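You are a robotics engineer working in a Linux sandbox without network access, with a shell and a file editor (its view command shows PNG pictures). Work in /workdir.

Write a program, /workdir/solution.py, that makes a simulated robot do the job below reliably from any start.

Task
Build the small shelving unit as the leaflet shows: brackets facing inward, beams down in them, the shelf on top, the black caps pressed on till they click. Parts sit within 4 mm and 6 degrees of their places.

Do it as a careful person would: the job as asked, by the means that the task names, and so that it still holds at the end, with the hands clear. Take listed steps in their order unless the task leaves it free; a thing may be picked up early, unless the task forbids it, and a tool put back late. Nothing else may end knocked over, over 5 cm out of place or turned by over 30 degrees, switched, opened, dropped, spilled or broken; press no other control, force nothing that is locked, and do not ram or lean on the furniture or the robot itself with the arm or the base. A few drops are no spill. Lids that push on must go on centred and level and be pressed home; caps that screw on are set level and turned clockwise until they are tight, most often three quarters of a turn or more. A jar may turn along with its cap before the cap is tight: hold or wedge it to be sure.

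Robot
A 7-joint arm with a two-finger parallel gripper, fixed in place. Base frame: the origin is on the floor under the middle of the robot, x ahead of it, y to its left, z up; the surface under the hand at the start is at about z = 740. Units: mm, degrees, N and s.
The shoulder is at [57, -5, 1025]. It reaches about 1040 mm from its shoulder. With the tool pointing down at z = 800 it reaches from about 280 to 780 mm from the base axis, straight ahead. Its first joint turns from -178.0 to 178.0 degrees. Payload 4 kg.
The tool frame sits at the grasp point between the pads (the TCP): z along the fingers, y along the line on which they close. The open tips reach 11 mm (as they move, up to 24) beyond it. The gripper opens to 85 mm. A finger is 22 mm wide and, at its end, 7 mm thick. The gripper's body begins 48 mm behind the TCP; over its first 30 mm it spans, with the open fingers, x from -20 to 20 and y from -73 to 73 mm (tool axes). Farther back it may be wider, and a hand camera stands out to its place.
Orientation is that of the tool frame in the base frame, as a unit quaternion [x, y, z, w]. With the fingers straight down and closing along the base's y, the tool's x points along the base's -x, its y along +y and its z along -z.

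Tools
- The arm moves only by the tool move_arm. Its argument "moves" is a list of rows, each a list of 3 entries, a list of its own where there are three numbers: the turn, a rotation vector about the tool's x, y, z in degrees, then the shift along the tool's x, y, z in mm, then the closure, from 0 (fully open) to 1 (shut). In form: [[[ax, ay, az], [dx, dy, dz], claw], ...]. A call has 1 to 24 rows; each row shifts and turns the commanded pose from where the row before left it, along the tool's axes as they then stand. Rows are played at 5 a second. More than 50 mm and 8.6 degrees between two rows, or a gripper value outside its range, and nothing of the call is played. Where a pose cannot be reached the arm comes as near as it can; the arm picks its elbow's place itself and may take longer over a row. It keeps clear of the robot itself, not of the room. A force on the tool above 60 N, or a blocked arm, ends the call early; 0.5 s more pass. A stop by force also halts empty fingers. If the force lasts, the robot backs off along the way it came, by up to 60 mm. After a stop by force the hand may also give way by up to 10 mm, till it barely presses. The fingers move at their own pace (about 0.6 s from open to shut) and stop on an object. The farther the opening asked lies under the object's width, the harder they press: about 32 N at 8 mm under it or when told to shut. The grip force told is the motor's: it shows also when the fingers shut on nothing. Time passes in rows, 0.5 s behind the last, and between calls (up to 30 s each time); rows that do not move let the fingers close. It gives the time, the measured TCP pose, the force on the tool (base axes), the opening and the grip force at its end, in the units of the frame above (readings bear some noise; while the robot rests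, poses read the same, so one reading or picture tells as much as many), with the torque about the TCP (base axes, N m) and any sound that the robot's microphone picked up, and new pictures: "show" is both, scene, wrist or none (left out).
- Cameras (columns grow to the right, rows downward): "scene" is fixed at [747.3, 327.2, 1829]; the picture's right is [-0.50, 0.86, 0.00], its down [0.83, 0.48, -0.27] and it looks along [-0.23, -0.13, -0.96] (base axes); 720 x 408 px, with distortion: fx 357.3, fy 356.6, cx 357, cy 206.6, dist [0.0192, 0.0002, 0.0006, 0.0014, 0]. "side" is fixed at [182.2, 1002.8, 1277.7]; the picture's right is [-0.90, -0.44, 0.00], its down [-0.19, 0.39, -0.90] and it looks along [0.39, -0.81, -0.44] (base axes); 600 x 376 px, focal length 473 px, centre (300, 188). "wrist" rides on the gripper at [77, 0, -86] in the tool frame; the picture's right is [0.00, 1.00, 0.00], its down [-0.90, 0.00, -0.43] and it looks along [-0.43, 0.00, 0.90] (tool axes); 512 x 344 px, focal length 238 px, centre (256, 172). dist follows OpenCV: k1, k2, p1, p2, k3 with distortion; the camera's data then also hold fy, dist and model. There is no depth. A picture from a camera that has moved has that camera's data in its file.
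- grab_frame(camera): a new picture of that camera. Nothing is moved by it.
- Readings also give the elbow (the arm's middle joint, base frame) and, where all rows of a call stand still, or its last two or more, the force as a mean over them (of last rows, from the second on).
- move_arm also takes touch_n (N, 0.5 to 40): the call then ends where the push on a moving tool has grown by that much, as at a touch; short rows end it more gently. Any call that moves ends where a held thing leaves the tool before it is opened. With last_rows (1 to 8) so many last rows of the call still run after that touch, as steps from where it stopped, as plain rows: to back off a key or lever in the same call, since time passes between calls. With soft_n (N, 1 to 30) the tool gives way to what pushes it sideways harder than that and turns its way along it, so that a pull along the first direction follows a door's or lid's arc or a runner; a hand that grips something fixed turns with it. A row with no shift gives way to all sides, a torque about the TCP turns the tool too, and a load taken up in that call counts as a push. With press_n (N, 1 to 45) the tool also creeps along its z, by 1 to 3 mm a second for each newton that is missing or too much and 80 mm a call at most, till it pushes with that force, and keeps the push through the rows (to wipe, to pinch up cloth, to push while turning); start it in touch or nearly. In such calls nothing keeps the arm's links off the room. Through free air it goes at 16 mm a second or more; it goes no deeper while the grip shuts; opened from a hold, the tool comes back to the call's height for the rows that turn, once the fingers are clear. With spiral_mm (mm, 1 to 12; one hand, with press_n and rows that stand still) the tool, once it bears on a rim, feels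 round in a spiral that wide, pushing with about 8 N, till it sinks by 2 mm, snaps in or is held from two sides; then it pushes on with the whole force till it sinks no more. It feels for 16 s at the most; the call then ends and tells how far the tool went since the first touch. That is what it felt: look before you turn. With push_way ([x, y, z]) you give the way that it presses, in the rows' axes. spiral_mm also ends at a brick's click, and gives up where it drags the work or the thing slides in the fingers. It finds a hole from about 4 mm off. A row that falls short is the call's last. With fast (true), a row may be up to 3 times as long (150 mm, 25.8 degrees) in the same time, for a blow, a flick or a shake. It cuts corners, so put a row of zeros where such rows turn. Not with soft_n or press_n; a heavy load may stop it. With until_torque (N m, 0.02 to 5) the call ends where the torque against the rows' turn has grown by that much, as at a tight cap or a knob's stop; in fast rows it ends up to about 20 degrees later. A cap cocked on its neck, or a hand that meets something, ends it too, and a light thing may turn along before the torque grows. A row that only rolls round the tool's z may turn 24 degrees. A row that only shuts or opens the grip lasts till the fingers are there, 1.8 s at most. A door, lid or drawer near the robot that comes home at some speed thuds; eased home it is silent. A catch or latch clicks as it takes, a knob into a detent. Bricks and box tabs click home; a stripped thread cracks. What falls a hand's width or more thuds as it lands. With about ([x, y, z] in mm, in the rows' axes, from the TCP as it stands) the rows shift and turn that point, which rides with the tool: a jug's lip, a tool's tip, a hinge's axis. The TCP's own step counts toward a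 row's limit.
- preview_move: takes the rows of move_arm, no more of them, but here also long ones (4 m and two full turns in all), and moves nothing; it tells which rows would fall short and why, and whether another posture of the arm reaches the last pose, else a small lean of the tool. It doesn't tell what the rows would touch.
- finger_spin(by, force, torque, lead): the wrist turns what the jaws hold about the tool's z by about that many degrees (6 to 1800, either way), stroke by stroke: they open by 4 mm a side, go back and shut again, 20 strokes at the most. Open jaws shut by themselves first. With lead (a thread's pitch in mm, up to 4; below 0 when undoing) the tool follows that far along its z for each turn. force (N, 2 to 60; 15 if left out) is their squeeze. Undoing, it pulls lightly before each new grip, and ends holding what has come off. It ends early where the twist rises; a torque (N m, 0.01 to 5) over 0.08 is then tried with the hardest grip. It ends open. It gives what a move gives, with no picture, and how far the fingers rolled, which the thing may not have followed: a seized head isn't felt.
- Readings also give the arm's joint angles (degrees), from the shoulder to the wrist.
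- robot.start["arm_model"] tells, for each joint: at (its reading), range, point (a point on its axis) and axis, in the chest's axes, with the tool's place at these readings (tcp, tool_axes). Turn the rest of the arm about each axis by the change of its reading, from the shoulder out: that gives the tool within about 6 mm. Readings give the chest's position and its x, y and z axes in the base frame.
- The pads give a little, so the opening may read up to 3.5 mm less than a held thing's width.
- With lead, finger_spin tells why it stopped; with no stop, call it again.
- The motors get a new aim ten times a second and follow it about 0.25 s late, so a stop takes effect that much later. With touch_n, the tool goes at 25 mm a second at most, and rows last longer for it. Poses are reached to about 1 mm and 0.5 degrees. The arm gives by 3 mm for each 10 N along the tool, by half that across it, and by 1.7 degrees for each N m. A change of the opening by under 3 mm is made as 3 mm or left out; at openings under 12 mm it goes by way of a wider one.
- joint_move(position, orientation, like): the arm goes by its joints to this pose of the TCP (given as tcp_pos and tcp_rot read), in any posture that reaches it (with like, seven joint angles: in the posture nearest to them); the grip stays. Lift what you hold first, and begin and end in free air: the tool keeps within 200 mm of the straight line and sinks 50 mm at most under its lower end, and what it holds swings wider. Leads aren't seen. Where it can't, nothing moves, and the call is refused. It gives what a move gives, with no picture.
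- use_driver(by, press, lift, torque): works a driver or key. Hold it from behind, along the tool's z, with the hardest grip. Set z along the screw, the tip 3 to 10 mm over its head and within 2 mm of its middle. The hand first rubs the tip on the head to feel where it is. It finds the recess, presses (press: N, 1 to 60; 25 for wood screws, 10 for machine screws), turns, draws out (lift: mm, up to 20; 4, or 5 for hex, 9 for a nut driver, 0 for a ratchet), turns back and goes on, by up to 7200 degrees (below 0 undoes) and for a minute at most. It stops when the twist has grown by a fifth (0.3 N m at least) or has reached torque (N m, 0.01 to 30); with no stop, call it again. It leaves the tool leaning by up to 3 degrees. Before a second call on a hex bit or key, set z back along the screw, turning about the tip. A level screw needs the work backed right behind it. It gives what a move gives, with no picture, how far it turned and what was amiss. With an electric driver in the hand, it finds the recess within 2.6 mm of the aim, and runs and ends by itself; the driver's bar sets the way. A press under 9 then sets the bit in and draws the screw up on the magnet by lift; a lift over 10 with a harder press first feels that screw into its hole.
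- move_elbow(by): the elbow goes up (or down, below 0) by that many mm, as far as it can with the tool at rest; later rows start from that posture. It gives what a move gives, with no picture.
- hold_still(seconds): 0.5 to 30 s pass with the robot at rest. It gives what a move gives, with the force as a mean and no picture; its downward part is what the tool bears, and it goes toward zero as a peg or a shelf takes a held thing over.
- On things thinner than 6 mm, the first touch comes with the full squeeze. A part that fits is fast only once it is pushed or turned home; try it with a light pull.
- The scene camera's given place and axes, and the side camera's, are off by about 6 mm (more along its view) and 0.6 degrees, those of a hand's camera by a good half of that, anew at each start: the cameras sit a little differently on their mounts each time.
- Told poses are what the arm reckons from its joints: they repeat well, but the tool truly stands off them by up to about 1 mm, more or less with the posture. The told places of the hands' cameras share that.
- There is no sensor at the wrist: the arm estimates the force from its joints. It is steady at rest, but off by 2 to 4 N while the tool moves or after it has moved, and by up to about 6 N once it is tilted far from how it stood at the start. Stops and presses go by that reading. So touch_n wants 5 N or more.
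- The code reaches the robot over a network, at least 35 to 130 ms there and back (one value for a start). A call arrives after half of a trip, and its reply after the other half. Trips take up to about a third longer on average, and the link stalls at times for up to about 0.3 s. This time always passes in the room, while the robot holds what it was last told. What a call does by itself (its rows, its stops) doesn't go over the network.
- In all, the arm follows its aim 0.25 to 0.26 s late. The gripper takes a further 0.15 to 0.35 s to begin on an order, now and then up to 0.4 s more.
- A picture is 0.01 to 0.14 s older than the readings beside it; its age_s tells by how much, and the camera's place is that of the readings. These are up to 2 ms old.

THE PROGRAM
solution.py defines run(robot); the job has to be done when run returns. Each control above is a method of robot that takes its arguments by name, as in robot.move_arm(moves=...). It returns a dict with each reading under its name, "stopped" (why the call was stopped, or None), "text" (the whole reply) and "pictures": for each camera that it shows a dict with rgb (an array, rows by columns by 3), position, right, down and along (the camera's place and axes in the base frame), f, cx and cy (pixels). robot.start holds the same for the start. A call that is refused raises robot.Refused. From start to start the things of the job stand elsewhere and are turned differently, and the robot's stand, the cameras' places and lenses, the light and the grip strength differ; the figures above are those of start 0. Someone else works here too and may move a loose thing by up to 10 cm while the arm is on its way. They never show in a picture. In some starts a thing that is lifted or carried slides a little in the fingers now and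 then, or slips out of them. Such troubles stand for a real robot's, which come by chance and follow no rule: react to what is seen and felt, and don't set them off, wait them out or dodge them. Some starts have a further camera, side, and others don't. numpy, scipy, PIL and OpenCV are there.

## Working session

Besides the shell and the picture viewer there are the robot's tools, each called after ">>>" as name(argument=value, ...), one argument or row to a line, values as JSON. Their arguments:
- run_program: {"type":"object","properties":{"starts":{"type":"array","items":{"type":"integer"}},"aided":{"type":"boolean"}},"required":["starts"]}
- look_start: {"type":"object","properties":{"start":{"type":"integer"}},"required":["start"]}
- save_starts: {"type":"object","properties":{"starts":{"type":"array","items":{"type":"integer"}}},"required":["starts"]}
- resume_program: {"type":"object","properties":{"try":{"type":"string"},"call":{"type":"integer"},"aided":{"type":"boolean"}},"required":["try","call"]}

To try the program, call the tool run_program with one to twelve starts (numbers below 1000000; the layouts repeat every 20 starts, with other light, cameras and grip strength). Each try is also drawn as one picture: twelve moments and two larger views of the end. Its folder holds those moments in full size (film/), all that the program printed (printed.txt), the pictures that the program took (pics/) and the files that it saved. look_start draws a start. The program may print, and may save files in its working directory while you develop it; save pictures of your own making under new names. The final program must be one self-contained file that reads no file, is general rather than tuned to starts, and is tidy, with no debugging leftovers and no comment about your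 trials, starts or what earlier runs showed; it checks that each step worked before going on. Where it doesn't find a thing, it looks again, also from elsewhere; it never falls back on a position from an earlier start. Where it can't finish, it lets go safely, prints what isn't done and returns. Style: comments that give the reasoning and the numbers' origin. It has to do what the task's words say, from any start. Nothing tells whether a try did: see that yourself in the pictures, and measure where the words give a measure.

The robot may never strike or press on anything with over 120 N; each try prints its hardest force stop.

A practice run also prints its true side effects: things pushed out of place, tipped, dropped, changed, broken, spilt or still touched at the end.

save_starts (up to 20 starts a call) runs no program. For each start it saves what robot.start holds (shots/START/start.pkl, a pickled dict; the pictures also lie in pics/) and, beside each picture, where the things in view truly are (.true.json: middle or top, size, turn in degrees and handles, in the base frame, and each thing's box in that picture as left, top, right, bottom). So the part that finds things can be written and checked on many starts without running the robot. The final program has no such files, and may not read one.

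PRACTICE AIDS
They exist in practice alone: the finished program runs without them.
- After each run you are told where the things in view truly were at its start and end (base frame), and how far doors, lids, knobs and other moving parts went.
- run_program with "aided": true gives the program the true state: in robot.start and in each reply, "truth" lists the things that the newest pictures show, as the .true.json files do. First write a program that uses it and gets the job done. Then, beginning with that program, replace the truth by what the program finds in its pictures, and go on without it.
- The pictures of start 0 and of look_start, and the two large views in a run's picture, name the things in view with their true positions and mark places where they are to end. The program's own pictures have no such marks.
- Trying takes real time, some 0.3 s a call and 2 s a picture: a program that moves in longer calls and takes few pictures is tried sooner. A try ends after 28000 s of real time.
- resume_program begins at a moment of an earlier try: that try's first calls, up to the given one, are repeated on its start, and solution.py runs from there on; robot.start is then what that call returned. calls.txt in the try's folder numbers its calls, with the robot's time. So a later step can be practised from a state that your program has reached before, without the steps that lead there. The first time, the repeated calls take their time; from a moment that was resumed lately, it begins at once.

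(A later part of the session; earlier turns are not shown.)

```bash
cd /workdir; cat src/10_geometry.py src/20_arm.py
```

```text
"""Builds the small shelving unit: posts, long beams, short beams, shelf, caps (the leaflet's order).

Every part is modelled as a few boxes.  Its pose is found by fitting the model's edges to pictures of
the wrist camera, which is first calibrated on the unit's base.  A planner picks a grip that is free of
collisions and within reach both where the part lies and where it belongs; if there is none, the part
is turned over in steps and set down in between.  Parts go in under force guard and are checked by eye
afterwards.  Whatever has moved, slid or fallen is looked for anew.

Units are mm, degrees and N.  A pose is a 4 x 4 matrix in the robot's base frame.
"""
import collections
import contextlib
import functools
import itertools
import math

import cv2
import numpy as np
from scipy import ndimage
from scipy.spatial.transform import Rotation

X, Y, Z = np.eye(3)


class Trouble(Exception):
    """A step did not work out; the caller looks again and tries anew."""


# ---------------------------------------------------------------- poses

def pose(place=(0, 0, 0), axes=np.eye(3)):
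    result = np.eye(4)
    result[:3, :3], result[:3, 3] = axes, place
    return result


def spin(vector):
    """Rotation matrix of a rotation vector in degrees."""
    return cv2.Rodrigues(np.radians(np.asarray(vector, float)))[0]


def spin_vector(axes):
    return Rotation.from_matrix(axes).as_rotvec(degrees=True)


def turned(vector, place=(0, 0, 0)):
    return pose(place, spin(vector))


def inverse(frame):
    return pose(-frame[:3, :3].T @ frame[:3, 3], frame[:3, :3].T)


def apply(frame, points):
    """Points given in a frame (or in each of a stack of frames), in the frame's parent."""
    points = np.asarray(points, float)
    shift = frame[..., :3, 3] if points.ndim == 1 else frame[..., None, :3, 3]
    return points @ np.swapaxes(frame[..., :3, :3], -1, -2) + shift


def shifted(frame, by):
    return pose(by) @ frame


def twist(step):
    """The small motion [shift, rotation vector] as a pose."""
    return turned(step[3:], step[:3])


def difference(start, end):
    """The motion from one pose to another as [shift, rotation vector], in the first one's axes."""
    step = inverse(start) @ end
    return np.r_[step[:3, 3], spin_vector(step[:3, :3])]


def apart(first, second):
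    """Distance and angle between two poses."""
    step = difference(first, second)
    return np.linalg.norm(step[:3]), np.linalg.norm(step[3:])


def unit(vectors):
    return vectors / np.maximum(np.linalg.norm(vectors, axis=-1, keepdims=True), 1e-9)


def lean(direction):
    """Angle between a unit vector and straight up."""
    return np.degrees(np.arccos(np.clip(direction[..., 2], -1, 1)))


def heading(direction):
    return math.degrees(math.atan2(direction[1], direction[0]))


def wrapped(angle):
    return (angle + 180) % 360 - 180


def tool_axes(yaw, tilt=0):
    """Fingers down with the camera's side toward yaw; a tilt above 0 leans the fingertips to that side."""
    return spin(yaw * Z) @ np.diag([1., -1, -1]) @ spin(tilt * Y)


# ---------------------------------------------------------------- the kit

def block(x, y, half_x, half_y, bottom, top):
    return [[x - half_x, y - half_y, bottom], [x + half_x, y + half_y, top]]


def tube(x, y, outer, inner, bottom, top):
    """The four walls of a square tube."""
    middle, half = (outer + inner) / 2, (outer - inner) / 2
    return [wall for side in (-middle, middle) for wall in (block(x + side, y, half, outer, bottom, top),
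                                                            block(x, y + side, outer, half, bottom, top))]


def corners(box):
    return np.array(list(itertools.product(*np.transpose(box))))


class Shape:
    """A union of boxes, with points every `spacing` mm along its convex edges.
    The edges are chamfered by `bevel` mm, those of thin boxes by a fifth of their thickness."""

    def __init__(self, boxes, spacing, bevel=1.2):
        self.boxes = np.array(boxes, float)
        self.corners = np.concatenate([corners(box) for box in self.boxes])
        samples, bevels = [], []
        for box, (i, j, k) in itertools.product(self.boxes, [(0, 1, 2), (1, 2, 0), (2, 0, 1)]):
            count = int((box[1, i] - box[0, i]) / spacing)
            for side_j, side_k, n in itertools.product((0, 1), (0, 1), range(count)):
                point = np.zeros(3)
                point[[i, j, k]] = np.interp(n + .5, [0, count], box[:, i]), box[side_j, j], box[side_k, k]
                samples.append([point, np.eye(3)[i], np.eye(3)[j] * (2 * side_j - 1), np.eye(3)[k] * (2 * side_k - 1)])
                bevels.append(min(bevel, min(box[1] - box[0]) / 5))
        samples = np.array(samples)
        # Where boxes join there is no edge: around a true one, three of the four quarters are empty.
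        convex = np.ones(len(samples), bool)
        for a, b in ((.1, .1), (.1, -.1), (-.1, .1)):
            probes = (samples[:, 0] + a * samples[:, 2] + b * samples[:, 3])[:, None]
            convex &= ~((probes > self.boxes[:, 0]) & (probes < self.boxes[:, 1])).all(2).any(1)
        self.points, self.tangents, self.normals = samples[convex, 0], samples[convex, 1], samples[convex, 2:]
        self.bevels = np.array(bevels)[convex]

    def skin(self):
        """Points for testing contact: those on the edges, and a grid of 10 mm over the boxes."""
        grids = [itertools.product(*(np.linspace(low, high, 2 + int((high - low) / 10)) for low, high in box.T))
                 for box in self.boxes]
        return np.r_[self.points, list(itertools.chain(*grids))]

    def inward(self):
        """For each point of the skin, the way toward the middle of its box, by 3 mm at most along each axis."""
        middles = self.boxes.mean(1)
        owners = (abs(self.skin[:, None] - middles) - (self.boxes[:, 1] - middles)).max(2).argmin(1)
        return np.clip(middles[owners] - self.skin, -3, 3)


class Solids:
    """The boxes of several things, placed in the room."""

    def __init__(self, things):
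        rows = [(thing.pose[:3, :3], apply(thing.pose, box.mean(0)), (box[1] - box[0]) / 2, thing)
                for thing in things for box in thing.shape.boxes]
        self.axes, self.middles, self.halves = (np.array([row[n] for row in rows]) for n in range(3))
        self.owners = [row[3] for row in rows]

    def _near(self, low, high):
        reach = np.einsum('nij,nj->ni', np.abs(self.axes), self.halves)
        return np.flatnonzero(((self.middles + reach > low) & (self.middles - reach < high)).all(1))

    def clearance(self, centres, radii, enough=30.):
        """Least gap between the boxes and a set of balls (or each of a stack of sets), up to `enough`."""
        gaps = np.full(centres.shape[:-1], enough)
        flat = centres.reshape(-1, 3)
        spread = np.max(radii) + enough
        for n in self._near(flat.min(0) - spread, flat.max(0) + spread):
            outside = np.abs((centres - self.middles[n]) @ self.axes[n]) - self.halves[n]
            beyond = np.maximum(outside, 0)
            distance = np.sqrt(np.einsum('...i,...i', beyond, beyond))
            gaps = np.minimum(gaps, np.where(distance > 0, distance, -1.) - radii)
        return gaps.min(-1)

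    def contacts(self, points, within):
        """The points that are in a box or within that far of one: (their numbers, ways out, depths)."""
        found = [(np.zeros(0, int), np.zeros((0, 3)), np.zeros(0))]
        for n in self._near(points.min(0) - within, points.max(0) + within):
            local = (points - self.middles[n]) @ self.axes[n]
            outside = np.abs(local) - self.halves[n]
            near = np.flatnonzero(np.sort(outside)[:, 1:].clip(0) @ [1e3, 1] < within)
            axis = outside[near].argmax(1)
            found.append((near, self.axes[n].T[axis] * np.sign(local[near, axis])[:, None], -outside[near, axis]))
        return [np.concatenate(column) for column in zip(*found)]

    def entry(self, n, origin, rays, shrink=0.):
        """Multiples of the rays at which they enter box n; infinite where they miss it."""
        start, local = (origin - self.middles[n]) @ self.axes[n], rays @ self.axes[n]
        local = np.where(np.abs(local) < 1e-9, 1e-9, local)
        half = np.sign(local) * (self.halves[n] - shrink)
        first, last = ((-half - start) / local).max(-1), ((half - start) / local).min(-1)
        return np.where((first < last) & (first > 0), first, np.inf)

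    def fall(self, points):
        """How far these points can sink together before one of them lands on a box."""
        near = self._near(points.min(0) - 1000 * Z, points.max(0))
        return min([np.inf] + [self.entry(n, points, -Z).min() for n in near])

    def hide(self, eye, points):
        """Which of the points lie behind a box.  The boxes shrink a little, so as not to hide their own edges."""
        hidden = np.zeros(len(points), bool)
        if len(points):
            for n in self._near(np.minimum(points.min(0), eye), np.maximum(points.max(0), eye)):
                hidden |= self.entry(n, eye, points - eye, shrink=.4) < 1
        return hidden


class Thing:
    """Something in the room.  Its tint is the colour class by which it is told from its surroundings."""

    def __init__(self, name, shape, at, tint=None):
        self.name, self.shape, self.pose, self.tint = name, shape, at, tint

    def at(self, other_pose):
        return Thing(self.name, self.shape, other_pose, self.tint)


# The kit's dimensions, as measured in close-ups.  The base and the board have their origin in the middle
# of the face where they meet, x pointing away from the robot and y to its left.
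TABLE_HEIGHT = 740.
BOARD_THICKNESS, PLATE_THICKNESS, SOCKET_TOP = 9., 8., 34.
SOCKET_X, SOCKET_Y = 62., 110.
POST_LENGTH, POST_WIDTH = 160., 18.
BRACKET_FLOOR = 104.  # over the post's foot
BEAM_WIDTH, BEAM_HEIGHT = 12., 22.
CAP_WIDTH, CAP_HEIGHT = 25., 16.
CORNERS = [(1, 1), (-1, 1), (1, -1), (-1, -1)]
HOLDERS = [(95., -190. - 56 * n) for n in range(4)]

SOCKET = Shape(tube(0, 0, 13.3, 10.3, PLATE_THICKNESS, SOCKET_TOP), 2, .7)
BASE = Shape([block(0, 0, 78, 126, 0, PLATE_THICKNESS)]
             + [wall + [x * SOCKET_X, y * SOCKET_Y, 0] for x, y in CORNERS for wall in SOCKET.boxes], 3, .7)
BOARD = Shape([block(0, 0, 140, 400, -BOARD_THICKNESS, 0)], 8, .7)
# What is fixed on the board, all of it black: post holders, rails for the shelf, clips for the beams.
FIXTURES = Shape([wall for x, y in HOLDERS for wall in tube(x, y, 13.6, 9.6, 0, 14)]
                 + [block(50, 270 + side * 60, 55, 6, 0, 14) for side in (-1, 1)]
                 + [block(x + side * 9.4, -275 + end * reach, 2.1, 7, 0, 6)
                    for x, reach in ((25, 60.3), (-21.6, 60.3), (-68, 31.5), (-114.4, 31.5))
                    for side in (-1, 1) for end in (-1, 1)], 4)
# The table ends 85 mm before the board and 180 mm to its left.
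TABLE = Shape([block(170, -35, 395, 615, -40, -BOARD_THICKNESS)], 200)
# Room that the hand stays out of: the wall to the right, and the leaflet, which stands behind the
# board's left half and leans back by a little over half its height.
KEEP_OUT = Shape([block(0, -740, 900, 100, -100, 900)]
                 + [block(457 + .55 * z, 290, 300, 280, z - 10, z + 20) for z in range(0, 270, 30)], 200)

# A post has its origin in its middle, z up, and its brackets (a floor and two cheeks) toward x and y.
_BRACKET = [[[9, -9, 20], [20, 9, 24]], [[9, 7.2, 24], [20, 9, 40]], [[9, -9, 24], [20, -7.2, 40]]]
POST = Shape([block(0, 0, 9, 9, -80, 80)] + _BRACKET + [np.array(box)[:, [1, 0, 2]] for box in _BRACKET], 2.5)
# Beams lie along their x and stand on a narrow face.
LONG_BEAM = Shape([block(0, 0, 100.5, 6, -11, 11)], 2.5, 1.5)
SHORT_BEAM = Shape([block(0, 0, 52.5, 6, -11, 11)], 2, 1.5)
# The shelf's origin is in the middle of its plate's underside; it has a fin on top and two lips below.
SHELF = Shape([block(0, 0, 71, 100, 0, 3), block(0, 0, 49.5, 3, 3, 31)]
              + [block(side * 70, 0, 1, 100, -5, 0) for side in (-1, 1)], 4)
# A cap is open toward its -z.
CAP = Shape([block(0, 0, 12.5, 12.5, -8, 8)], 1.5, 1.4)
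PARTS = {part.name: part for part in (
    Thing('post', POST, np.eye(4), 'grey'), Thing('long beam', LONG_BEAM, np.eye(4), 'orange'),
    Thing('short beam', SHORT_BEAM, np.eye(4), 'blue'), Thing('shelf', SHELF, np.eye(4), 'steel'),
    Thing('cap', CAP, np.eye(4), 'black'))}


# ---------------------------------------------------------------- the hand's shape

FULL_OPENING = 85.
CAMERA_PLACE = np.array([77., 0, -86])


def tip_reach(width):
    """How far the fingertips stand beyond the TCP: they swing on 57 mm links, from 11 mm (open) to 24."""
    return 24 - 53 * (1 - math.sqrt(1 - ((width / 2 - 5) / 57) ** 2))


def hand_balls(width):
    """Balls that fill the hand at this opening, in the tool frame: (centres, radii)."""
    tip, inner = tip_reach(width), width / 2
    finger = [(x, inner + 3.5, tip - back, 3.5) for x in (-7.5, -2.5, 2.5, 7.5) for back in (3.5, 9, 16, 24, 33)]
    finger += [(x, inner + y, tip - .3, .3) for x in (-10.7, 10.7) for y in (.3, 6.7)]
    finger += [(0, inner + 8, tip - back, 6) for back in (22, 32)]
    finger += [(x, inner + y, tip - 49, 12) for x in (-7, 7) for y in (13, 23)]
    finger += [(x, (inner + 84) / 2, (tip - 127) / 2, 13) for x in (-4, 4)]
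    finger += [(0, 22, -72, 23), (0, 47, -74, 21)]
    body = [(0, 0, -72, 24), (0, 0, -100, 40), (0, 0, -130, 42)] + [(0, 0, z, 50) for z in range(-170, -340, -40)]
    cameras = [(82, 0, -97, 30), (50, 0, -115, 22)] + [(57, y, -152, 24) for y in (-28, 0, 28)]
    plug = [(-45, y, z, 19) for y in (-5, 5) for z in (-97, -116)]
    balls = np.array(finger + [(x, -y, z, r) for x, y, z, r in finger] + body + cameras + plug, float)
    return balls[:, :3], balls[:, 3]


def hand_hulls(width):
    """Point sets in the tool frame whose outlines cover the hand in the wrist camera's picture."""
    tip, inner = tip_reach(width), width / 2
    pad = corners([[-11, inner, tip - 38], [11, inner + 7.5, tip]])
    rib = corners([[-8, inner + 4, tip - 40], [8, inner + 15, tip - 12]])
    knuckle = corners([[-20, inner + 1, tip - 56], [20, inner + 18, tip - 36]])
    joint = corners([[-15, inner + 12, tip - 58], [15, inner + 34, tip - 41]])
    finger = [pad, rib, np.r_[rib[:2] * [-1, 1, 1], rib[6:], joint],
              np.r_[knuckle, corners([[-20, 6, -80], [20, 20, -70]])],
              np.r_[joint, corners([[-15, 40, -85], [15, 70, -58]])]]
    return finger + [hull * [1, -1, 1] for hull in finger] + [corners([[-20, -40, -80], [20, 40, -47]])]


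# ---------------------------------------------------------------- the arm

class Kinematics:
    """The arm as a ball shoulder, an elbow and a ball wrist.  That is true to about 2 degrees a joint,
    which is enough to tell beforehand whether a pose or a path is within reach."""

    AXES = (Z, Y, -Z, Y, -Z, Y, -Z)
    # The elbow stays clear of stretched, where forces read badly; the upper arm hardly leans back, as
    # the scene camera's pole stands behind the robot.
    OWN_LIMITS = {1: (-30, 126), 3: (8, 145)}

    def __init__(self, start):
        model = start['arm_model']
        points = np.array(model['point']) + start['chest position']
        tcp = np.array(model['tcp']) + start['chest position']
        self.shoulder = np.r_[points[0, :2], points[1, 2]]
        self.upper, self.fore, self.hand = np.linalg.norm(np.diff([*points[1::2], tcp], axis=0), axis=1)
        self.limits = np.array([self.OWN_LIMITS.get(n, limits) for n, limits in enumerate(model['range'])], float)

    def forward(self, joints):
        """The tool's pose and the Jacobian (mm and radians) at these joint angles."""
        axes, place, lines = np.eye(3), self.shoulder, []
        for axis, angle, link in zip(self.AXES, joints, (0, self.upper, 0, self.fore, 0, self.hand, 0)):
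            lines.append((place, axes @ axis))
            axes = axes @ spin(axis * angle)
            place = place + axes[:, 2] * link
        points, directions = np.swapaxes(lines, 0, 1)
        return pose(place, axes * [-1, -1, 1]), np.c_[np.cross(directions, place - points), directions].T

    def wrist(self, tools):
        return tools[..., :3, 3] - self.hand * tools[..., :3, 2] - self.shoulder

    def postures(self, tools, swivel):
        """Joint angles for a stack of tool poses, with the elbow swung by `swivel` from its highest place."""
        wrist = self.wrist(tools)
        span = np.linalg.norm(wrist, axis=1, keepdims=True)
        along = wrist / span
        side = unit(np.cross(Z, along))
        out = math.cos(math.radians(swivel)) * np.cross(along, side) + math.sin(math.radians(swivel)) * side
        cosine = np.clip((span ** 2 + self.upper ** 2 - self.fore ** 2) / (2 * span * self.upper), -1, 1)
        upper = cosine * along + np.sqrt(1 - cosine ** 2) * out
        fore = unit(wrist - self.upper * upper)
        hinge = np.cross(out, along)
        shoulder_axis = unit(np.cross(Z, upper))
        shoulder_axis *= np.sign((shoulder_axis * side).sum(1, keepdims=True))
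        wrist_axis = unit(np.cross(fore, tools[:, :3, 2]))

        def angle(first, second, about):
            return np.degrees(np.arctan2((np.cross(first, second) * about).sum(-1), (first * second).sum(-1)))

        return np.stack([angle(Y, shoulder_axis, Z), angle(Z, upper, shoulder_axis),
                         angle(shoulder_axis, hinge, -upper), angle(upper, fore, hinge),
                         angle(hinge, wrist_axis, -fore), angle(fore, tools[:, :3, 2], wrist_axis),
                         angle(wrist_axis, -tools[:, :3, 1], -tools[:, :3, 2])], axis=1)

    def margin(self, joints):
        """Degrees left to the nearest limit.  The wrist must not straighten either: it would flip there."""
        left = np.minimum(joints - self.limits[:, 0], self.limits[:, 1] - joints).min(-1)
        return np.minimum(left, joints[..., 5] - 8)

    def ease(self, tools):
        """The margin at each of these poses with the elbow at its best, less a little for swinging it."""
        return np.max([self.margin(self.postures(tools, swivel)) - abs(swivel) / 12
                       for swivel in (0, -20, 20, -40, 40)], axis=0)

    def track(self, joints, path):
        """Follows a path with the least joint motion, as the robot does: (last joint angles, least margin)."""
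        joints, least = np.array(joints, float), np.inf
        for target in path:
            for _ in range(2):
                now, jacobian = self.forward(joints)
                error = np.r_[target[:3, 3] - now[:3, 3], np.radians(spin_vector(target[:3, :3] @ now[:3, :3].T))]
                joints += np.degrees(jacobian.T @ np.linalg.solve(jacobian @ jacobian.T + 1e-4 * np.eye(6), error))
            least = min(least, self.margin(joints))
            if least < -10:
                break
        return joints, least


def line(start, end, step=45., turn=8.):
    """Poses on the straight way from start (left out) to end, at most `step` mm and `turn` degrees apart."""
    motion = difference(start, end)
    count = max(1, math.ceil(np.linalg.norm(motion[:3]) / step), math.ceil(np.linalg.norm(motion[3:]) / turn))
    return [start @ twist(motion * n / count) for n in range(1, count + 1)]


class Arm:
    """The robot's controls in terms of poses.  Rows are relative to the commanded pose, so that is kept as `aim`."""

    def __init__(self, robot):
        self.robot, self.reading = robot, robot.start
        self.aim, self.clicks = self.pose, 0
        self.closure = float(np.clip(1 - self.width / FULL_OPENING, 0, 1))

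    @property
    def pose(self):
        return pose(self.reading['tcp_pos'], Rotation.from_quat(self.reading['tcp_rot']).as_matrix())

    @property
    def joints(self):
        return np.array(self.reading['joint angles'])

    @property
    def width(self):
        return self.reading['gripper_width']

    @property
    def force(self):
        return np.array(self.reading['wrist_force'])

    def _play(self, steps, **options):
        rows = [[step[3:].tolist(), step[:3].tolist(), self.closure] for step in steps]
        self.reading = self.robot.move_arm(moves=rows, **options)
        self.clicks += any(sound in str(self.reading.get('heard')) for sound in ('snap', 'click'))
        if self.reading['stopped']:
            self.aim = self.pose
        return self.reading['stopped']

    def follow(self, path, touch=None, pressing=False):
        """Moves through the poses and tells whether a touch of that many N ended the move.
        Any other stop is trouble, and so is falling short, unless the tool is meant to press on something."""
        path = [step for start, end in zip([self.aim] + path, path) for step in line(start, end, 49, 8.4)]
        for first in range(0, len(path), 24):
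            part = path[first:first + 24]
            steps = [difference(start, end) for start, end in zip([self.aim] + part, part)]
            part, self.aim = [self.aim] + part, part[-1]
            stopped = self._play(steps, **({'touch_n': touch} if touch else {}))
            if stopped and touch and 'as much as was asked' in stopped:
                # A touch leaves the commanded pose on the path, as far along as the tool got.
                passed = [at for start, end in zip(part, part[1:]) for at in line(start, end, .25, .25)]
                self.aim = min(passed, key=lambda at, now=self.pose: abs(at - now)[:3].sum(0) @ [20, 20, 20, 1])
                return True
            if stopped:
                raise Trouble(stopped.split(';')[0])
            distance, angle = apart(self.aim, self.pose)
            if not (pressing or touch) and (distance > 6 or angle > 3):
                self.aim = self.pose
                raise Trouble('the arm fell short')
        return False

    def move(self, *goals, step=45., **options):
        return self.follow([at for start, end in zip((self.aim,) + goals, goals) for at in line(start, end, step)],
                           **options)

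    def swing(self, goal, joints):
        """Goes to a pose by the joints, which sets the posture.  Tells whether the robot found a way there."""
        try:
            self.reading = self.robot.joint_move(position=goal[:3, 3].tolist(), like=joints.tolist(),
                                                 orientation=Rotation.from_matrix(goal[:3, :3]).as_quat().tolist())
        except self.robot.Refused:
            return False
        self.aim = goal
        if self.reading['stopped'] or apart(goal, self.pose)[0] > 6:
            self.aim = self.pose
            raise Trouble((self.reading['stopped'] or 'the arm fell short').split(';')[0])
        return True

    def rest(self, rows=2):
        stopped = self._play([np.zeros(6)] * rows)
        if stopped:
            raise Trouble(stopped.split(';')[0])

    def set_opening(self, width):
        """Lets the fingers go to this opening during the next move."""
        self.closure = float(np.clip(1 - width / FULL_OPENING, 0, 1))

    def fingers(self, width):
        """Drives the fingers to this opening (0 is the hardest grip) and waits for them."""
        self.set_opening(width)
        self.rest(3)
```

```bash
cd /workdir; cat src/30_sight.py src/50_search.py
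```

```text
# ---------------------------------------------------------------- pictures

def camera_pose(picture):
    axes = np.array([picture['right'], picture['down'], picture['along']]).T
    return pose(picture['position'], Rotation.from_matrix(axes).as_matrix())


def sample(image, places):
    """The image's values at an array of (column, row) places with two leading dimensions."""
    places = np.ascontiguousarray(places, np.float32)
    return cv2.remap(image, places, None, cv2.INTER_LINEAR, borderMode=cv2.BORDER_REPLICATE)


def ramp(values, low, high):
    return np.clip((values - low) / (high - low), 0, 1).astype(np.float32)


def stroke(angle, half=9):
    """A straight line as a structuring element."""
    end = np.round(half * spin(angle * Z)[:2, 0]).astype(int)
    return cv2.line(np.zeros((2 * half + 1,) * 2, np.uint8), (half - end).tolist(), (half + end).tolist(), 1)


class Camera:
    """The wrist camera.  Its told mount is off by some mm; `error` holds that, once it is calibrated."""

    def __init__(self, picture, tool):
        self.told_mount = inverse(tool) @ camera_pose(picture)
        self.error = np.eye(4)
        self.wood, self.gains = np.zeros(3, np.float32), np.ones(3, np.float32)  # set by balance_colours
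        self.focal = picture['f']
        self.centre = np.array([picture['cx'], picture['cy']]) - .5
        self.size = np.array(picture['rgb'].shape[1::-1])
        columns, rows = np.meshgrid(*(np.arange(n) for n in self.size))
        self.rays = self.ray(np.stack([columns, rows], -1))

    @property
    def mount(self):
        return self.told_mount @ self.error

    def ray(self, pixels):
        flat = (np.asarray(pixels) - self.centre) / self.focal
        return np.concatenate([flat, np.ones_like(flat[..., :1])], -1)

    def project(self, points):
        """Pixels of points in the camera's frame; those behind the camera land far outside the picture."""
        return points[..., :2] / np.maximum(points[..., 2:], 1) * self.focal + self.centre

    def open_sight(self, width):
        """Mask of the pixels that the hand leaves free at this opening."""
        covered = np.ones(self.size[::-1], np.uint8)
        covered[1:-1, 1:-1] = 0
        for hull in hand_hulls(width):
            pixels = self.project(apply(inverse(self.mount), hull))
            cv2.fillConvexPoly(covered, cv2.convexHull(np.round(pixels).astype(np.int32)), 1)
        return cv2.dilate(covered, np.ones((5, 5), np.uint8)) == 0

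    def free(self, sight, pixels):
        pixels = np.clip(np.round(pixels), 0, self.size - 1).astype(int)
        return sight[pixels[..., 1], pixels[..., 0]]


class View:
    """A picture of the wrist camera."""

    def __init__(self, camera, picture, width):
        self.camera, self.width, self.rgb = camera, width, picture['rgb']
        # The camera's axes are told with one more digit than the tool's, so the tool's pose is taken from them.
        self.tool = camera_pose(picture) @ inverse(camera.told_mount)
        self.smooth = cv2.GaussianBlur(self.rgb.astype(np.float32), (0, 0), .7)
        self.slopes = [cv2.Sobel(self.smooth, cv2.CV_32F, dx, 1 - dx, scale=1 / 8) for dx in (1, 0)]
        # Most of a picture is plain, so its median slope is the grain; an edge has to stand out from that.
        self.faint = 2 + 3 * np.median(np.linalg.norm(self.slopes[0], axis=2))
        self.sight = camera.open_sight(width)

    @property
    def eye(self):
        return self.tool @ self.camera.mount

    def pixels(self, points):
        return self.camera.project(apply(inverse(self.eye), points))

    def colours(self):
        """Logarithms of red over green, of blue over green and of the brightness, measured from the board's."""
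        red, green, blue = cv2.split(np.log(self.smooth + 4))
        return (cv2.merge([red - green, blue - green, (red + green + blue) / 3]) - self.camera.wood) * self.camera.gains

    def tints(self):
        """How much each pixel looks like each kind of part, from 0 to 1.  The limits lie between the values
        measured for (redness, blueness, brightness): long beam (.45, -.3, -.2), short beam (-.5, .8, -.4),
        cap (-.2, .3, -.9), shelf and base (-.28, .36, .3), post (-.18, .28, any), table (-.23, .27, .05)."""
        redness, blueness, brightness = cv2.split(self.colours())
        orange, blue = ramp(redness, .08, .25), ramp(blueness - redness, .72, .95)
        # Exposure and shade vary, so darkness is measured from the median of 130 px around.
        coarse = np.where(self.sight, brightness, np.median(brightness[self.sight]))[::4, ::4]
        around = cv2.medianBlur(np.clip(coarse * 60 + 128, 0, 255).astype(np.uint8), 33).astype(np.float32)
        darkness = (cv2.resize(around, brightness.shape[::-1]) - 128) / 60 - brightness
        black = ramp(.6 * np.clip(blueness, 0, .3) + darkness, .35, .8) * (1 - orange) * (1 - blue)
        steel = ramp(blueness - redness, .52, .59) * (1 - blue) * (1 - black)
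        # A post is as grey as the table, but covered in slots: spots darker than both ends of any line across them.
        fine = np.log(cv2.GaussianBlur(self.rgb.astype(np.float32).mean(2), (0, 0), .6) + 4)
        spots = np.min([cv2.morphologyEx(fine, cv2.MORPH_BLACKHAT, stroke(angle)) for angle in range(0, 180, 15)], 0)
        grain = np.percentile(spots, 75)
        grey = ramp(blueness - redness, .15, .3) * (1 - blue)
        slots = ramp(spots, .04 + 2 * grain, .1 + 3 * grain) * grey
        slotted = cv2.morphologyEx(cv2.dilate(slots, np.ones((5, 5))), cv2.MORPH_CLOSE, np.ones((13, 13)))
        return {'orange': orange, 'blue': blue, 'black': black, 'steel': steel, 'grey': grey, 'slotted': slotted}

    def render(self, solids):
        """For each pixel, the depth of the nearest box and its number (-1 where there is none)."""
        eye = self.eye
        depth, owner = np.full(self.sight.shape, np.inf, np.float32), np.full(self.sight.shape, -1)
        for n, (axes, middle, half) in enumerate(zip(solids.axes, solids.middles, solids.halves)):
            pixels = self.pixels(middle + corners([-half, half]) @ axes.T)
            low, high = (np.clip(end, 0, self.camera.size).astype(int) for end in (pixels.min(0), pixels.max(0) + 2))
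            window = np.s_[low[1]:high[1], low[0]:high[0]]
            entry = solids.entry(n, eye[:3, 3], self.camera.rays[window] @ eye[:3, :3].T)
            owner[window][entry < depth[window]] = n
            depth[window] = np.minimum(depth[window], entry)
        return depth, owner


def balance_colours(base, views):
    """Takes the camera's colour cast, its saturation and the strength of the light from the wood around the
    base and from the base's plate, which is made to read .62 in blueness less redness."""
    def colour(xs, ys):
        points = apply(base.pose, [(x, y, 0) for x in xs for y in ys])
        return np.median(np.concatenate([sample(view.colours(), view.pixels(points)[None])[0] for view in views]), 0)

    wood, plate = colour((-110, -95, 95, 110), range(-140, 141, 20)), colour((-40, 0, 40), range(-80, 81, 20))
    gain = .62 / max((plate - wood) @ [-1, 1, 0], .3)
    views[0].camera.wood, views[0].camera.gains = wood, np.float32([gain, gain, 1])


def find_board(pictures, middle=(500, 50), span=800, cell=5):
    """The board's rough pose and how well it matched: it is the warm-coloured oblong around the cold base."""
    grid = np.arange(-span, span + 1., cell)
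    points = np.stack(np.broadcast_arrays(grid[:, None] + middle[0], grid + middle[1], TABLE_HEIGHT + 9), -1)
    total, count = np.zeros(points.shape[:2]), np.zeros(points.shape[:2])
    for picture in pictures:
        local = apply(inverse(camera_pose(picture)), points.reshape(-1, 3)).reshape(points.shape)
        flat = local[..., :2] / np.maximum(local[..., 2:], 1)
        radial = 1 + picture.get('dist', [0])[0] * (flat ** 2).sum(-1, keepdims=True)
        pixels = flat * radial * picture['f'] + [picture['cx'] - .5, picture['cy'] - .5]
        colour = np.log(sample(picture['rgb'], pixels) + 20.)
        seen = ((pixels > 0) & (pixels < picture['rgb'].shape[1::-1])).all(-1) & (np.abs(flat) < 1.5).all(-1)
        if seen.any():
            warmth = colour[..., 0] - colour[..., 2]
            total += seen * np.clip(warmth - np.percentile(warmth[seen], 30), 0, .5)
            count += seen
    warmth = (total / np.maximum(count, 1)).astype(np.float32)
    half = 470 // cell
    offsets = np.stack(np.meshgrid(*[np.arange(-half, half + 1.) * cell] * 2, indexing='ij'), -1)
    best = (-1, None)
    for yaw in np.arange(-45, 45.1, 1.5):
        x, y = np.moveaxis(offsets @ spin(yaw * Z)[:2, :2], -1, 0)
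        wood = (abs(x) < 140) & (abs(y) < 400) & ~((abs(x) < 78) & (abs(y) < 126))
        cold = (abs(x) < 180) & (abs(y) < 440) & ~wood
        wood &= ~((x > -25) & (x < 125) & (y > 165) & (y < 375))  # the shelf's rack may be full or empty
        pattern = (wood / wood.sum() - cold / cold.sum()).astype(np.float32)
        _, match, _, (j, i) = cv2.minMaxLoc(cv2.filter2D(warmth, -1, pattern, borderType=cv2.BORDER_CONSTANT))
        best = max(best, (match, turned(yaw * Z, points[i, j])), key=lambda entry: entry[0])
    return best[1], best[0]


# ---------------------------------------------------------------- fitting edges

class Edges:
    """The edges of a thing that a view should show, each with the likeliest edge found near it in the picture."""

    def __init__(self, view, thing, reach, others=None):
        shape, eye, camera = thing.shape, view.eye, view.camera
        to_camera = inverse(eye) @ thing.pose
        heights = np.einsum('nkj,nj->nk', shape.normals, inverse(to_camera)[:3, 3] - shape.points)
        facing = heights > 0
        # Of a chamfer's two edges, the outline is the one on the face that is seen more edge-on.
        blend = np.where(facing.all(1, keepdims=True), .5, abs(heights) > abs(heights[:, ::-1]))
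        local = apply(to_camera, shape.points - np.einsum('nk,nkj->nj', blend * shape.bevels[:, None], shape.normals))
        pixels = camera.project(local)
        shown = np.flatnonzero(facing.any(1) & (local[:, 2] > 30) & camera.free(view.sight, pixels))
        for solids in (Solids([thing]) if len(shape.boxes) > 1 else None, others):
            if solids:
                shown = shown[~solids.hide(eye[:3, 3], apply(thing.pose, shape.points[shown]))]
        self.count = len(shown)
        self.points, self.local, pixels = shape.points[shown], local[shown], pixels[shown]
        self.outline = ~facing[shown].all(1)
        along = camera.project(self.local + shape.tangents[shown] @ to_camera[:3, :3].T) - pixels
        outward = camera.project(self.local + shape.normals[shown].sum(1) @ to_camera[:3, :3].T) - pixels
        across = unit(along)[:, ::-1] * [1, -1]
        across *= np.where((across * outward).sum(1, keepdims=True) < 0, -1, 1)
        # How far each edge moves across itself in the picture, in pixels, for a mm in the camera's frame.
        self.pull = np.c_[across, -(across * self.local[:, :2]).sum(1) / self.local[:, 2]] \
            * camera.focal / self.local[:, 2:]
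        own_pull = self.pull @ to_camera[:3, :3]
        self.jacobian = np.c_[own_pull, np.radians(np.cross(self.points, own_pull))]
        # Edges seen nearly end-on crowd their points together; inner edges are often too faint to see.
        self.worth = np.minimum(1, np.linalg.norm(along, axis=1) * self.local[:, 2] / camera.focal) \
            * np.where(self.outline, 1, .4)
        self.offset, self.strength = self._search(view, thing.tint, pixels, across, reach)

    def _search(self, view, tint, pixels, across, reach):
        if not self.count:
            return np.zeros(0), np.zeros(0)
        steps = np.arange(-math.ceil(reach) - 1., math.ceil(reach) + 2)
        places = pixels[:, None] + across[:, None] * steps[:, None]
        right, down = (sample(slope, places) for slope in view.slopes)
        a, b = across[:, None, :1], across[:, None, 1:]
        slope = np.linalg.norm(right * a + down * b, axis=2)
        clean = np.maximum(slope - .7 * np.linalg.norm(right * b - down * a, axis=2), 0)
        strength = clean ** 2 / (clean ** 2 + view.faint ** 2)
        if tint in ('orange', 'blue', 'black'):  # on the outline, the thing's colour or its shaded side has to end
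            inside, outside = (np.maximum(sample(view.tints[tint], at), .6 * sample(view.tints['black'], at))
                               for at in (places - 2.5 * across[:, None], places + 2.5 * across[:, None]))
            strength *= np.where(self.outline[:, None], ramp(inside - outside, -.05, .5), inside * outside)
        peak = (slope[:, 1:-1] > slope[:, :-2]) & (slope[:, 1:-1] >= slope[:, 2:])
        strength = strength[:, 1:-1] * peak * view.camera.free(view.sight, places[:, 1:-1])
        best = np.argmax(strength * slope[:, 1:-1] ** .5 * np.exp(-(steps[1:-1] / reach) ** 2), axis=1)
        rows = np.arange(self.count)
        before, at, after = (slope[rows, best + n] for n in range(3))
        between = np.clip((before - after) / np.minimum(2 * (before - 2 * at + after), -1e-6), -.5, .5)
        return steps[best + 1] + between, strength[rows, best]

    def weights(self, residuals, reach):
        """Weights for least squares.  Neighbouring points err alike, so each counts as if it erred by 1.5 px."""
        return self.worth * self.strength / (1 + (residuals / max(.7, reach / 3)) ** 2) ** 2 / 1.5 ** 2

    def support(self):
        """(Worth of the edge points that the picture bears out, worth of all)."""
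        return (self.worth * self.strength * np.exp(-.5 * (self.offset / 1.2) ** 2)).sum(), self.worth.sum()


def trust(sigmas, frame=np.eye(4)):
    """Information matrix of a prior whose sigmas (mm, degrees) hold in `frame`, given in the thing's own frame."""
    axes, place = frame[:3, :3].T, frame[:3, 3]
    carry = np.block([[axes, np.radians(axes @ np.cross(np.eye(3), place).T)], [np.zeros((3, 3)), axes]])
    return carry.T @ np.diag(1 / np.square(sigmas)) @ carry


LOOSE = trust([20, 20, 20, 30, 30, 30])
FINE, WIDE = (4, 2.5, 2), (9, 6, 4, 2.5, 2)  # reaches of the edge search in pixels, round by round


def support(thing, views, others=None):
    """The share of a thing's edges that the views bear out; 0 if they show hardly any."""
    found, total = np.sum([Edges(view, thing, 2, others).support() for view in views], axis=0)
    return found / max(total, 15)


def fit(thing, views, others=None, prior=LOOSE, reaches=WIDE, resting=False):
    """The thing moved so that its edges lie on those in the views, and their support there.
    A resting thing is kept out of the others: the shadow at its foot would draw it into the ground."""
    fitted = thing
    for reach in reaches:
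        found = [Edges(view, fitted, reach, others) for view in views]
        gone, step = difference(thing.pose, fitted.pose), np.zeros(6)
        lifts, depths = np.zeros((0, 6)), np.zeros(0)
        if resting:
            numbers, ways, depths = others.contacts(apply(fitted.pose, thing.shape.skin), 4.)
            ways = ways @ fitted.pose[:3, :3]
            lifts = np.c_[ways, np.radians(np.cross(thing.shape.skin[numbers], ways))]
        for _ in range(4):
            sunk = depths > lifts @ step - .05
            matrix = prior + 10 * lifts[sunk].T @ lifts[sunk]
            vector = -prior @ gone + 10 * lifts[sunk].T @ depths[sunk]
            for edges in found:
                weighted = edges.jacobian.T * edges.weights(edges.offset - edges.jacobian @ step, reach)
                matrix += weighted @ edges.jacobian
                vector += weighted @ edges.offset
            step = np.linalg.solve(matrix, vector)
        fitted = fitted.at(fitted.pose @ twist(step))
    return fitted, support(fitted, views, others)


def calibrate(base, views, others):
    """Fits the base's pose and the error of the camera's mount together, from views of the base all round."""
    camera = views[0].camera
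    level = turned(heading(base.pose[:3, 0]) * Z, np.r_[base.pose[:2, 3], TABLE_HEIGHT + BOARD_THICKNESS])
    # The base lies level on a table of about the told height; the mount is true to some 4 mm (more along
    # the view) and 0.4 degrees.
    prior = np.diag(1 / np.square([30, 30, .4, .03, .03, 10, 4, 4, 8, .4, .4, .4]))
    for reach in (9, 7, 5, 4, 3, 2, 2):
        found = [Edges(view, base, reach, others) for view in views]
        gone, step = np.r_[difference(level, base.pose), difference(np.eye(4), camera.error)], np.zeros(12)
        for _ in range(4):
            matrix, vector = prior.copy(), -prior @ gone
            for edges in found:
                jacobian = np.c_[edges.jacobian, -edges.pull, -np.radians(np.cross(edges.local, edges.pull))]
                weighted = jacobian.T * edges.weights(edges.offset - jacobian @ step, reach)
                matrix += weighted @ jacobian
                vector += weighted @ edges.offset
            step = np.linalg.solve(matrix, vector)
        base, camera.error = base.at(base.pose @ twist(step[:6])), camera.error @ twist(step[6:])
    for view in views:
        view.sight = camera.open_sight(view.width)
    return base, support(base, views, others)


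# ---------------------------------------------------------------- finding the parts

CELL = 4.


def tinted_cells(part, views, bench):
    """Places over the table that have the part's tint in most views which show them, and are no known thing."""
    grid = bench.table.pose @ pose([-230, -560, -5], CELL * np.eye(3))
    columns, rows = np.meshgrid(np.arange(133, dtype=np.float32), np.arange(280, dtype=np.float32))
    votes, counts = np.zeros((2, 51, *rows.shape), np.float32)
    solids = bench.obstacles()
    # Small things and the leaflet show all sorts of colours, so only large, plain faces count as background.
    plain = np.array([half[:2].min() > 50 and thing.tint != part.tint and thing is not bench.keep_out
                      for thing, half in zip(solids.owners, solids.halves)] + [False])
    wooden = np.array([thing is bench.board for thing in solids.owners] + [False])
    for view in views:
        camera, evidence = view.camera, view.tints[part.tint]
        if part.name == 'cap':  # a dark patch of over 45 px is a shadow
            evidence = cv2.morphologyEx(evidence, cv2.MORPH_TOPHAT, np.ones((45, 45)))
        depth, owner = view.render(solids)
        if part.name == 'post':  # only on the wood does its grey stand out
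            evidence = np.where(wooden[owner], evidence, view.tints['slotted'])
        background = cv2.erode((plain[owner] & view.sight).astype(np.uint8), np.ones((3, 3)))
        maps = cv2.merge([evidence, background * np.minimum(depth, 1e4)])
        lens = np.c_[np.diag([camera.focal, camera.focal, 1])[:, :2], np.r_[camera.centre, 1]]
        projection = (lens @ (inverse(view.eye) @ grid)[:3]).astype(np.float32)
        for layer in range(len(votes)):
            plane = np.c_[projection[:, :2], projection[:, 3] + layer * projection[:, 2]]
            seen = cv2.warpPerspective(maps, plane, rows.shape[::-1], flags=cv2.WARP_INVERSE_MAP | cv2.INTER_NEAREST)
            distance = plane[2, 0] * columns + plane[2, 1] * rows + plane[2, 2]
            shown = (distance > 0) & (distance < seen[..., 1])
            votes[layer] += seen[..., 0] * shown
            counts[layer] += shown
    # The .8 keeps out what only one view shows, which tells nothing about depth.
    cells = apply(grid, np.argwhere(votes / (counts + .8) > .56)[:, ::-1])
    if part.name in ('cap', 'shelf') and len(cells):  # these stay close to what they lie on
        cells = cells[solids.clearance(cells[:, None], 0.) < 22]
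    return cells


def densest_bar(cells, length, radius):
    """Middle and direction of the bar of this size that holds the most cells, and which cells those are."""
    def inside(middle, direction):
        along = (cells - middle) @ direction
        return (abs(along) < length / 2 + CELL) & (((cells - middle) ** 2).sum(1) - along ** 2 < radius ** 2)

    ends = cells[np.random.default_rng(0).integers(len(cells), size=(3000, 2))]
    ends = ends[np.linalg.norm(ends[:, 0] - ends[:, 1], axis=1) < length][:150]
    members = max((inside(pair.mean(0), unit(pair[0] - pair[1])) for pair in ends), key=np.sum)
    for _ in range(4):
        middle = cells[members].mean(0)
        direction = np.linalg.svd(cells[members] - middle, full_matrices=False)[2][0]
        members = inside(middle, direction)
    return middle, direction, members


def frame_along(direction):
    """Axes with x along the direction and y level."""
    side = unit(np.cross(Z, direction) + 1e-6 * Y)
    return np.c_[direction, side, np.cross(direction, side)]


def guesses(name, middle, direction):
    """Poses from which to start fitting a part that lies about there, its longest side about that way."""
    along = pose(middle, frame_along(direction))
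    if name == 'cap':  # flat, tipped or on its side
        return [turned(yaw * Z, middle) @ turned(tip * X) @ turned(twirl * Z)
                for tip, yaws, twirls in ((0, (0, 30, 60), (0,)), (32, range(0, 360, 45), (0, 30, 60)),
                                          (90, range(0, 180, 30), (0,)))
                for yaw in yaws for twirl in twirls]
    if name == 'shelf':
        return [turned((heading(direction) + yaw) * Z, middle) for yaw in range(0, 180, 10)]
    if name == 'post':
        return [along @ turned(end * Y) @ turned(roll * Z) for end in (-90, 90) for roll in range(0, 360, 30)]
    return [along @ turned(roll * X, (0, side, 0)) for roll in (0, 90, -25, 25) for side in (-7, 0, 7)]


def headroom(part, at, others):
    """How far the part can sink from this pose; below 0 if it has sunk into something, by up to 10 mm.
    It is taken 3 mm smaller all round, so that it does not catch on an edge that it merely lies next to."""
    points = apply(at, part.shape.skin) + part.shape.inward @ at[:3, :3].T * [1, 1, 0]
    return others.fall(points + 10 * Z) - 10


def landed(part, start, others):
    """The pose raised or lowered till the part touches what is under it, if that is near."""
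    sink = headroom(part, start, others)
    return shifted(start, -sink * Z) if sink < 30 else start


def levelled(at):
    """The pose turned the shortest way till one of its axes is upright, and the angle of that turn."""
    axis = np.argmax(abs(at[2, :3]))
    face = np.sign(at[2, axis]) * at[:3, axis]
    return pose(at[:3, 3], spin(unit(np.cross(face, Z)) * lean(face)) @ at[:3, :3]), lean(face)


def tint_share(part, views, others):
    """How much of what the views show of the part has its tint."""
    points = apply(part.pose, part.shape.boxes[0].mean(0) + .6 * (part.shape.points - part.shape.boxes[0].mean(0)))
    values = [np.zeros(1)]
    for view in views:
        pixels = view.pixels(points)
        shown = view.camera.free(view.sight, pixels) & ~others.hide(view.eye[:3, 3], points)
        values.append(sample(view.tints[part.tint], pixels[None])[0][shown])
    return np.concatenate(values).mean()


def best_fit(part, starts, views, others):
    """The best of the fits from these poses, and its score: its support, if it rests on something in its tint."""
    def scored(start, prior, reaches):
        fitted, share = fit(part.at(start), views, others, prior, reaches, resting=True)
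        depths = others.contacts(apply(fitted.pose, part.shape.skin), 5.)[2]
        rests = share > .25 and len(depths) > 0 and depths.max() < 2
        return fitted, share * float(ramp(tint_share(fitted, views, others), .15, .45)) if rests else 0

    def attempt(start, reaches):
        free, score = scored(start, LOOSE, reaches)
        flat, tilt = levelled(free.pose)
        if tilt > 15 or score < .3:
            return free, score * .87
        # Lying flat is far likelier than nearly so, which is worth an eighth of the score.
        stays_flat = trust([20, 20, .1, .03, .03, 30], pose(axes=flat[:3, :3].T))
        return best([scored(landed(part, flat, others), stays_flat, FINE), (free, score * .87)])

    def best(entries):
        return max(entries, key=lambda entry: entry[1])

    found = best([attempt(landed(part, start, others), reaches) for start in starts for reaches in (FINE, WIDE)])
    # A part fits nearly as well when slid along its long edges, so that is tried till it no longer helps.
    slides = [axis * share * size for axis, size in zip((X, Y, Z), np.diff(part.shape.boxes[0], axis=0)[0])
              if size > 100 for share in (-.14, -.06, .06, .14)]
    for _ in range(3):
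        earlier, found = found, best([found] + [attempt(found[0].pose @ pose(slide), WIDE) for slide in slides])
        if found[1] < earlier[1] + .02:
            break
    return found


def find_parts(name, count, views, bench):
    """Adds up to `count` parts of this kind that the views show to the bench's loose parts."""
    part = PARTS[name]
    cells = tinted_cells(part, views, bench)
    sizes = np.sort(np.diff(part.shape.boxes[0], axis=0)[0])
    for _ in range(count + 4):
        if not count or len(cells) < 20:
            break
        middle, direction, members = densest_bar(cells, sizes[2], max(sizes[1] / 2 + CELL, 13))
        solids = bench.solids()
        showing = [view for view in views if view.camera.free(view.sight, view.pixels(middle))
                   and not solids.hide(view.eye[:3, 3], middle[None])[0]] or views
        nearest = sorted(showing, key=lambda view: np.linalg.norm(view.eye[:3, 3] - middle))[:4]
        found, share = best_fit(part, guesses(name, middle, direction), nearest, solids)
        if share > .4:
            bench.loose.append(found)
            members |= Solids([found]).clearance(cells[:, None], 0.) < 10
            count -= 1
        cells = cells[~members]
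```

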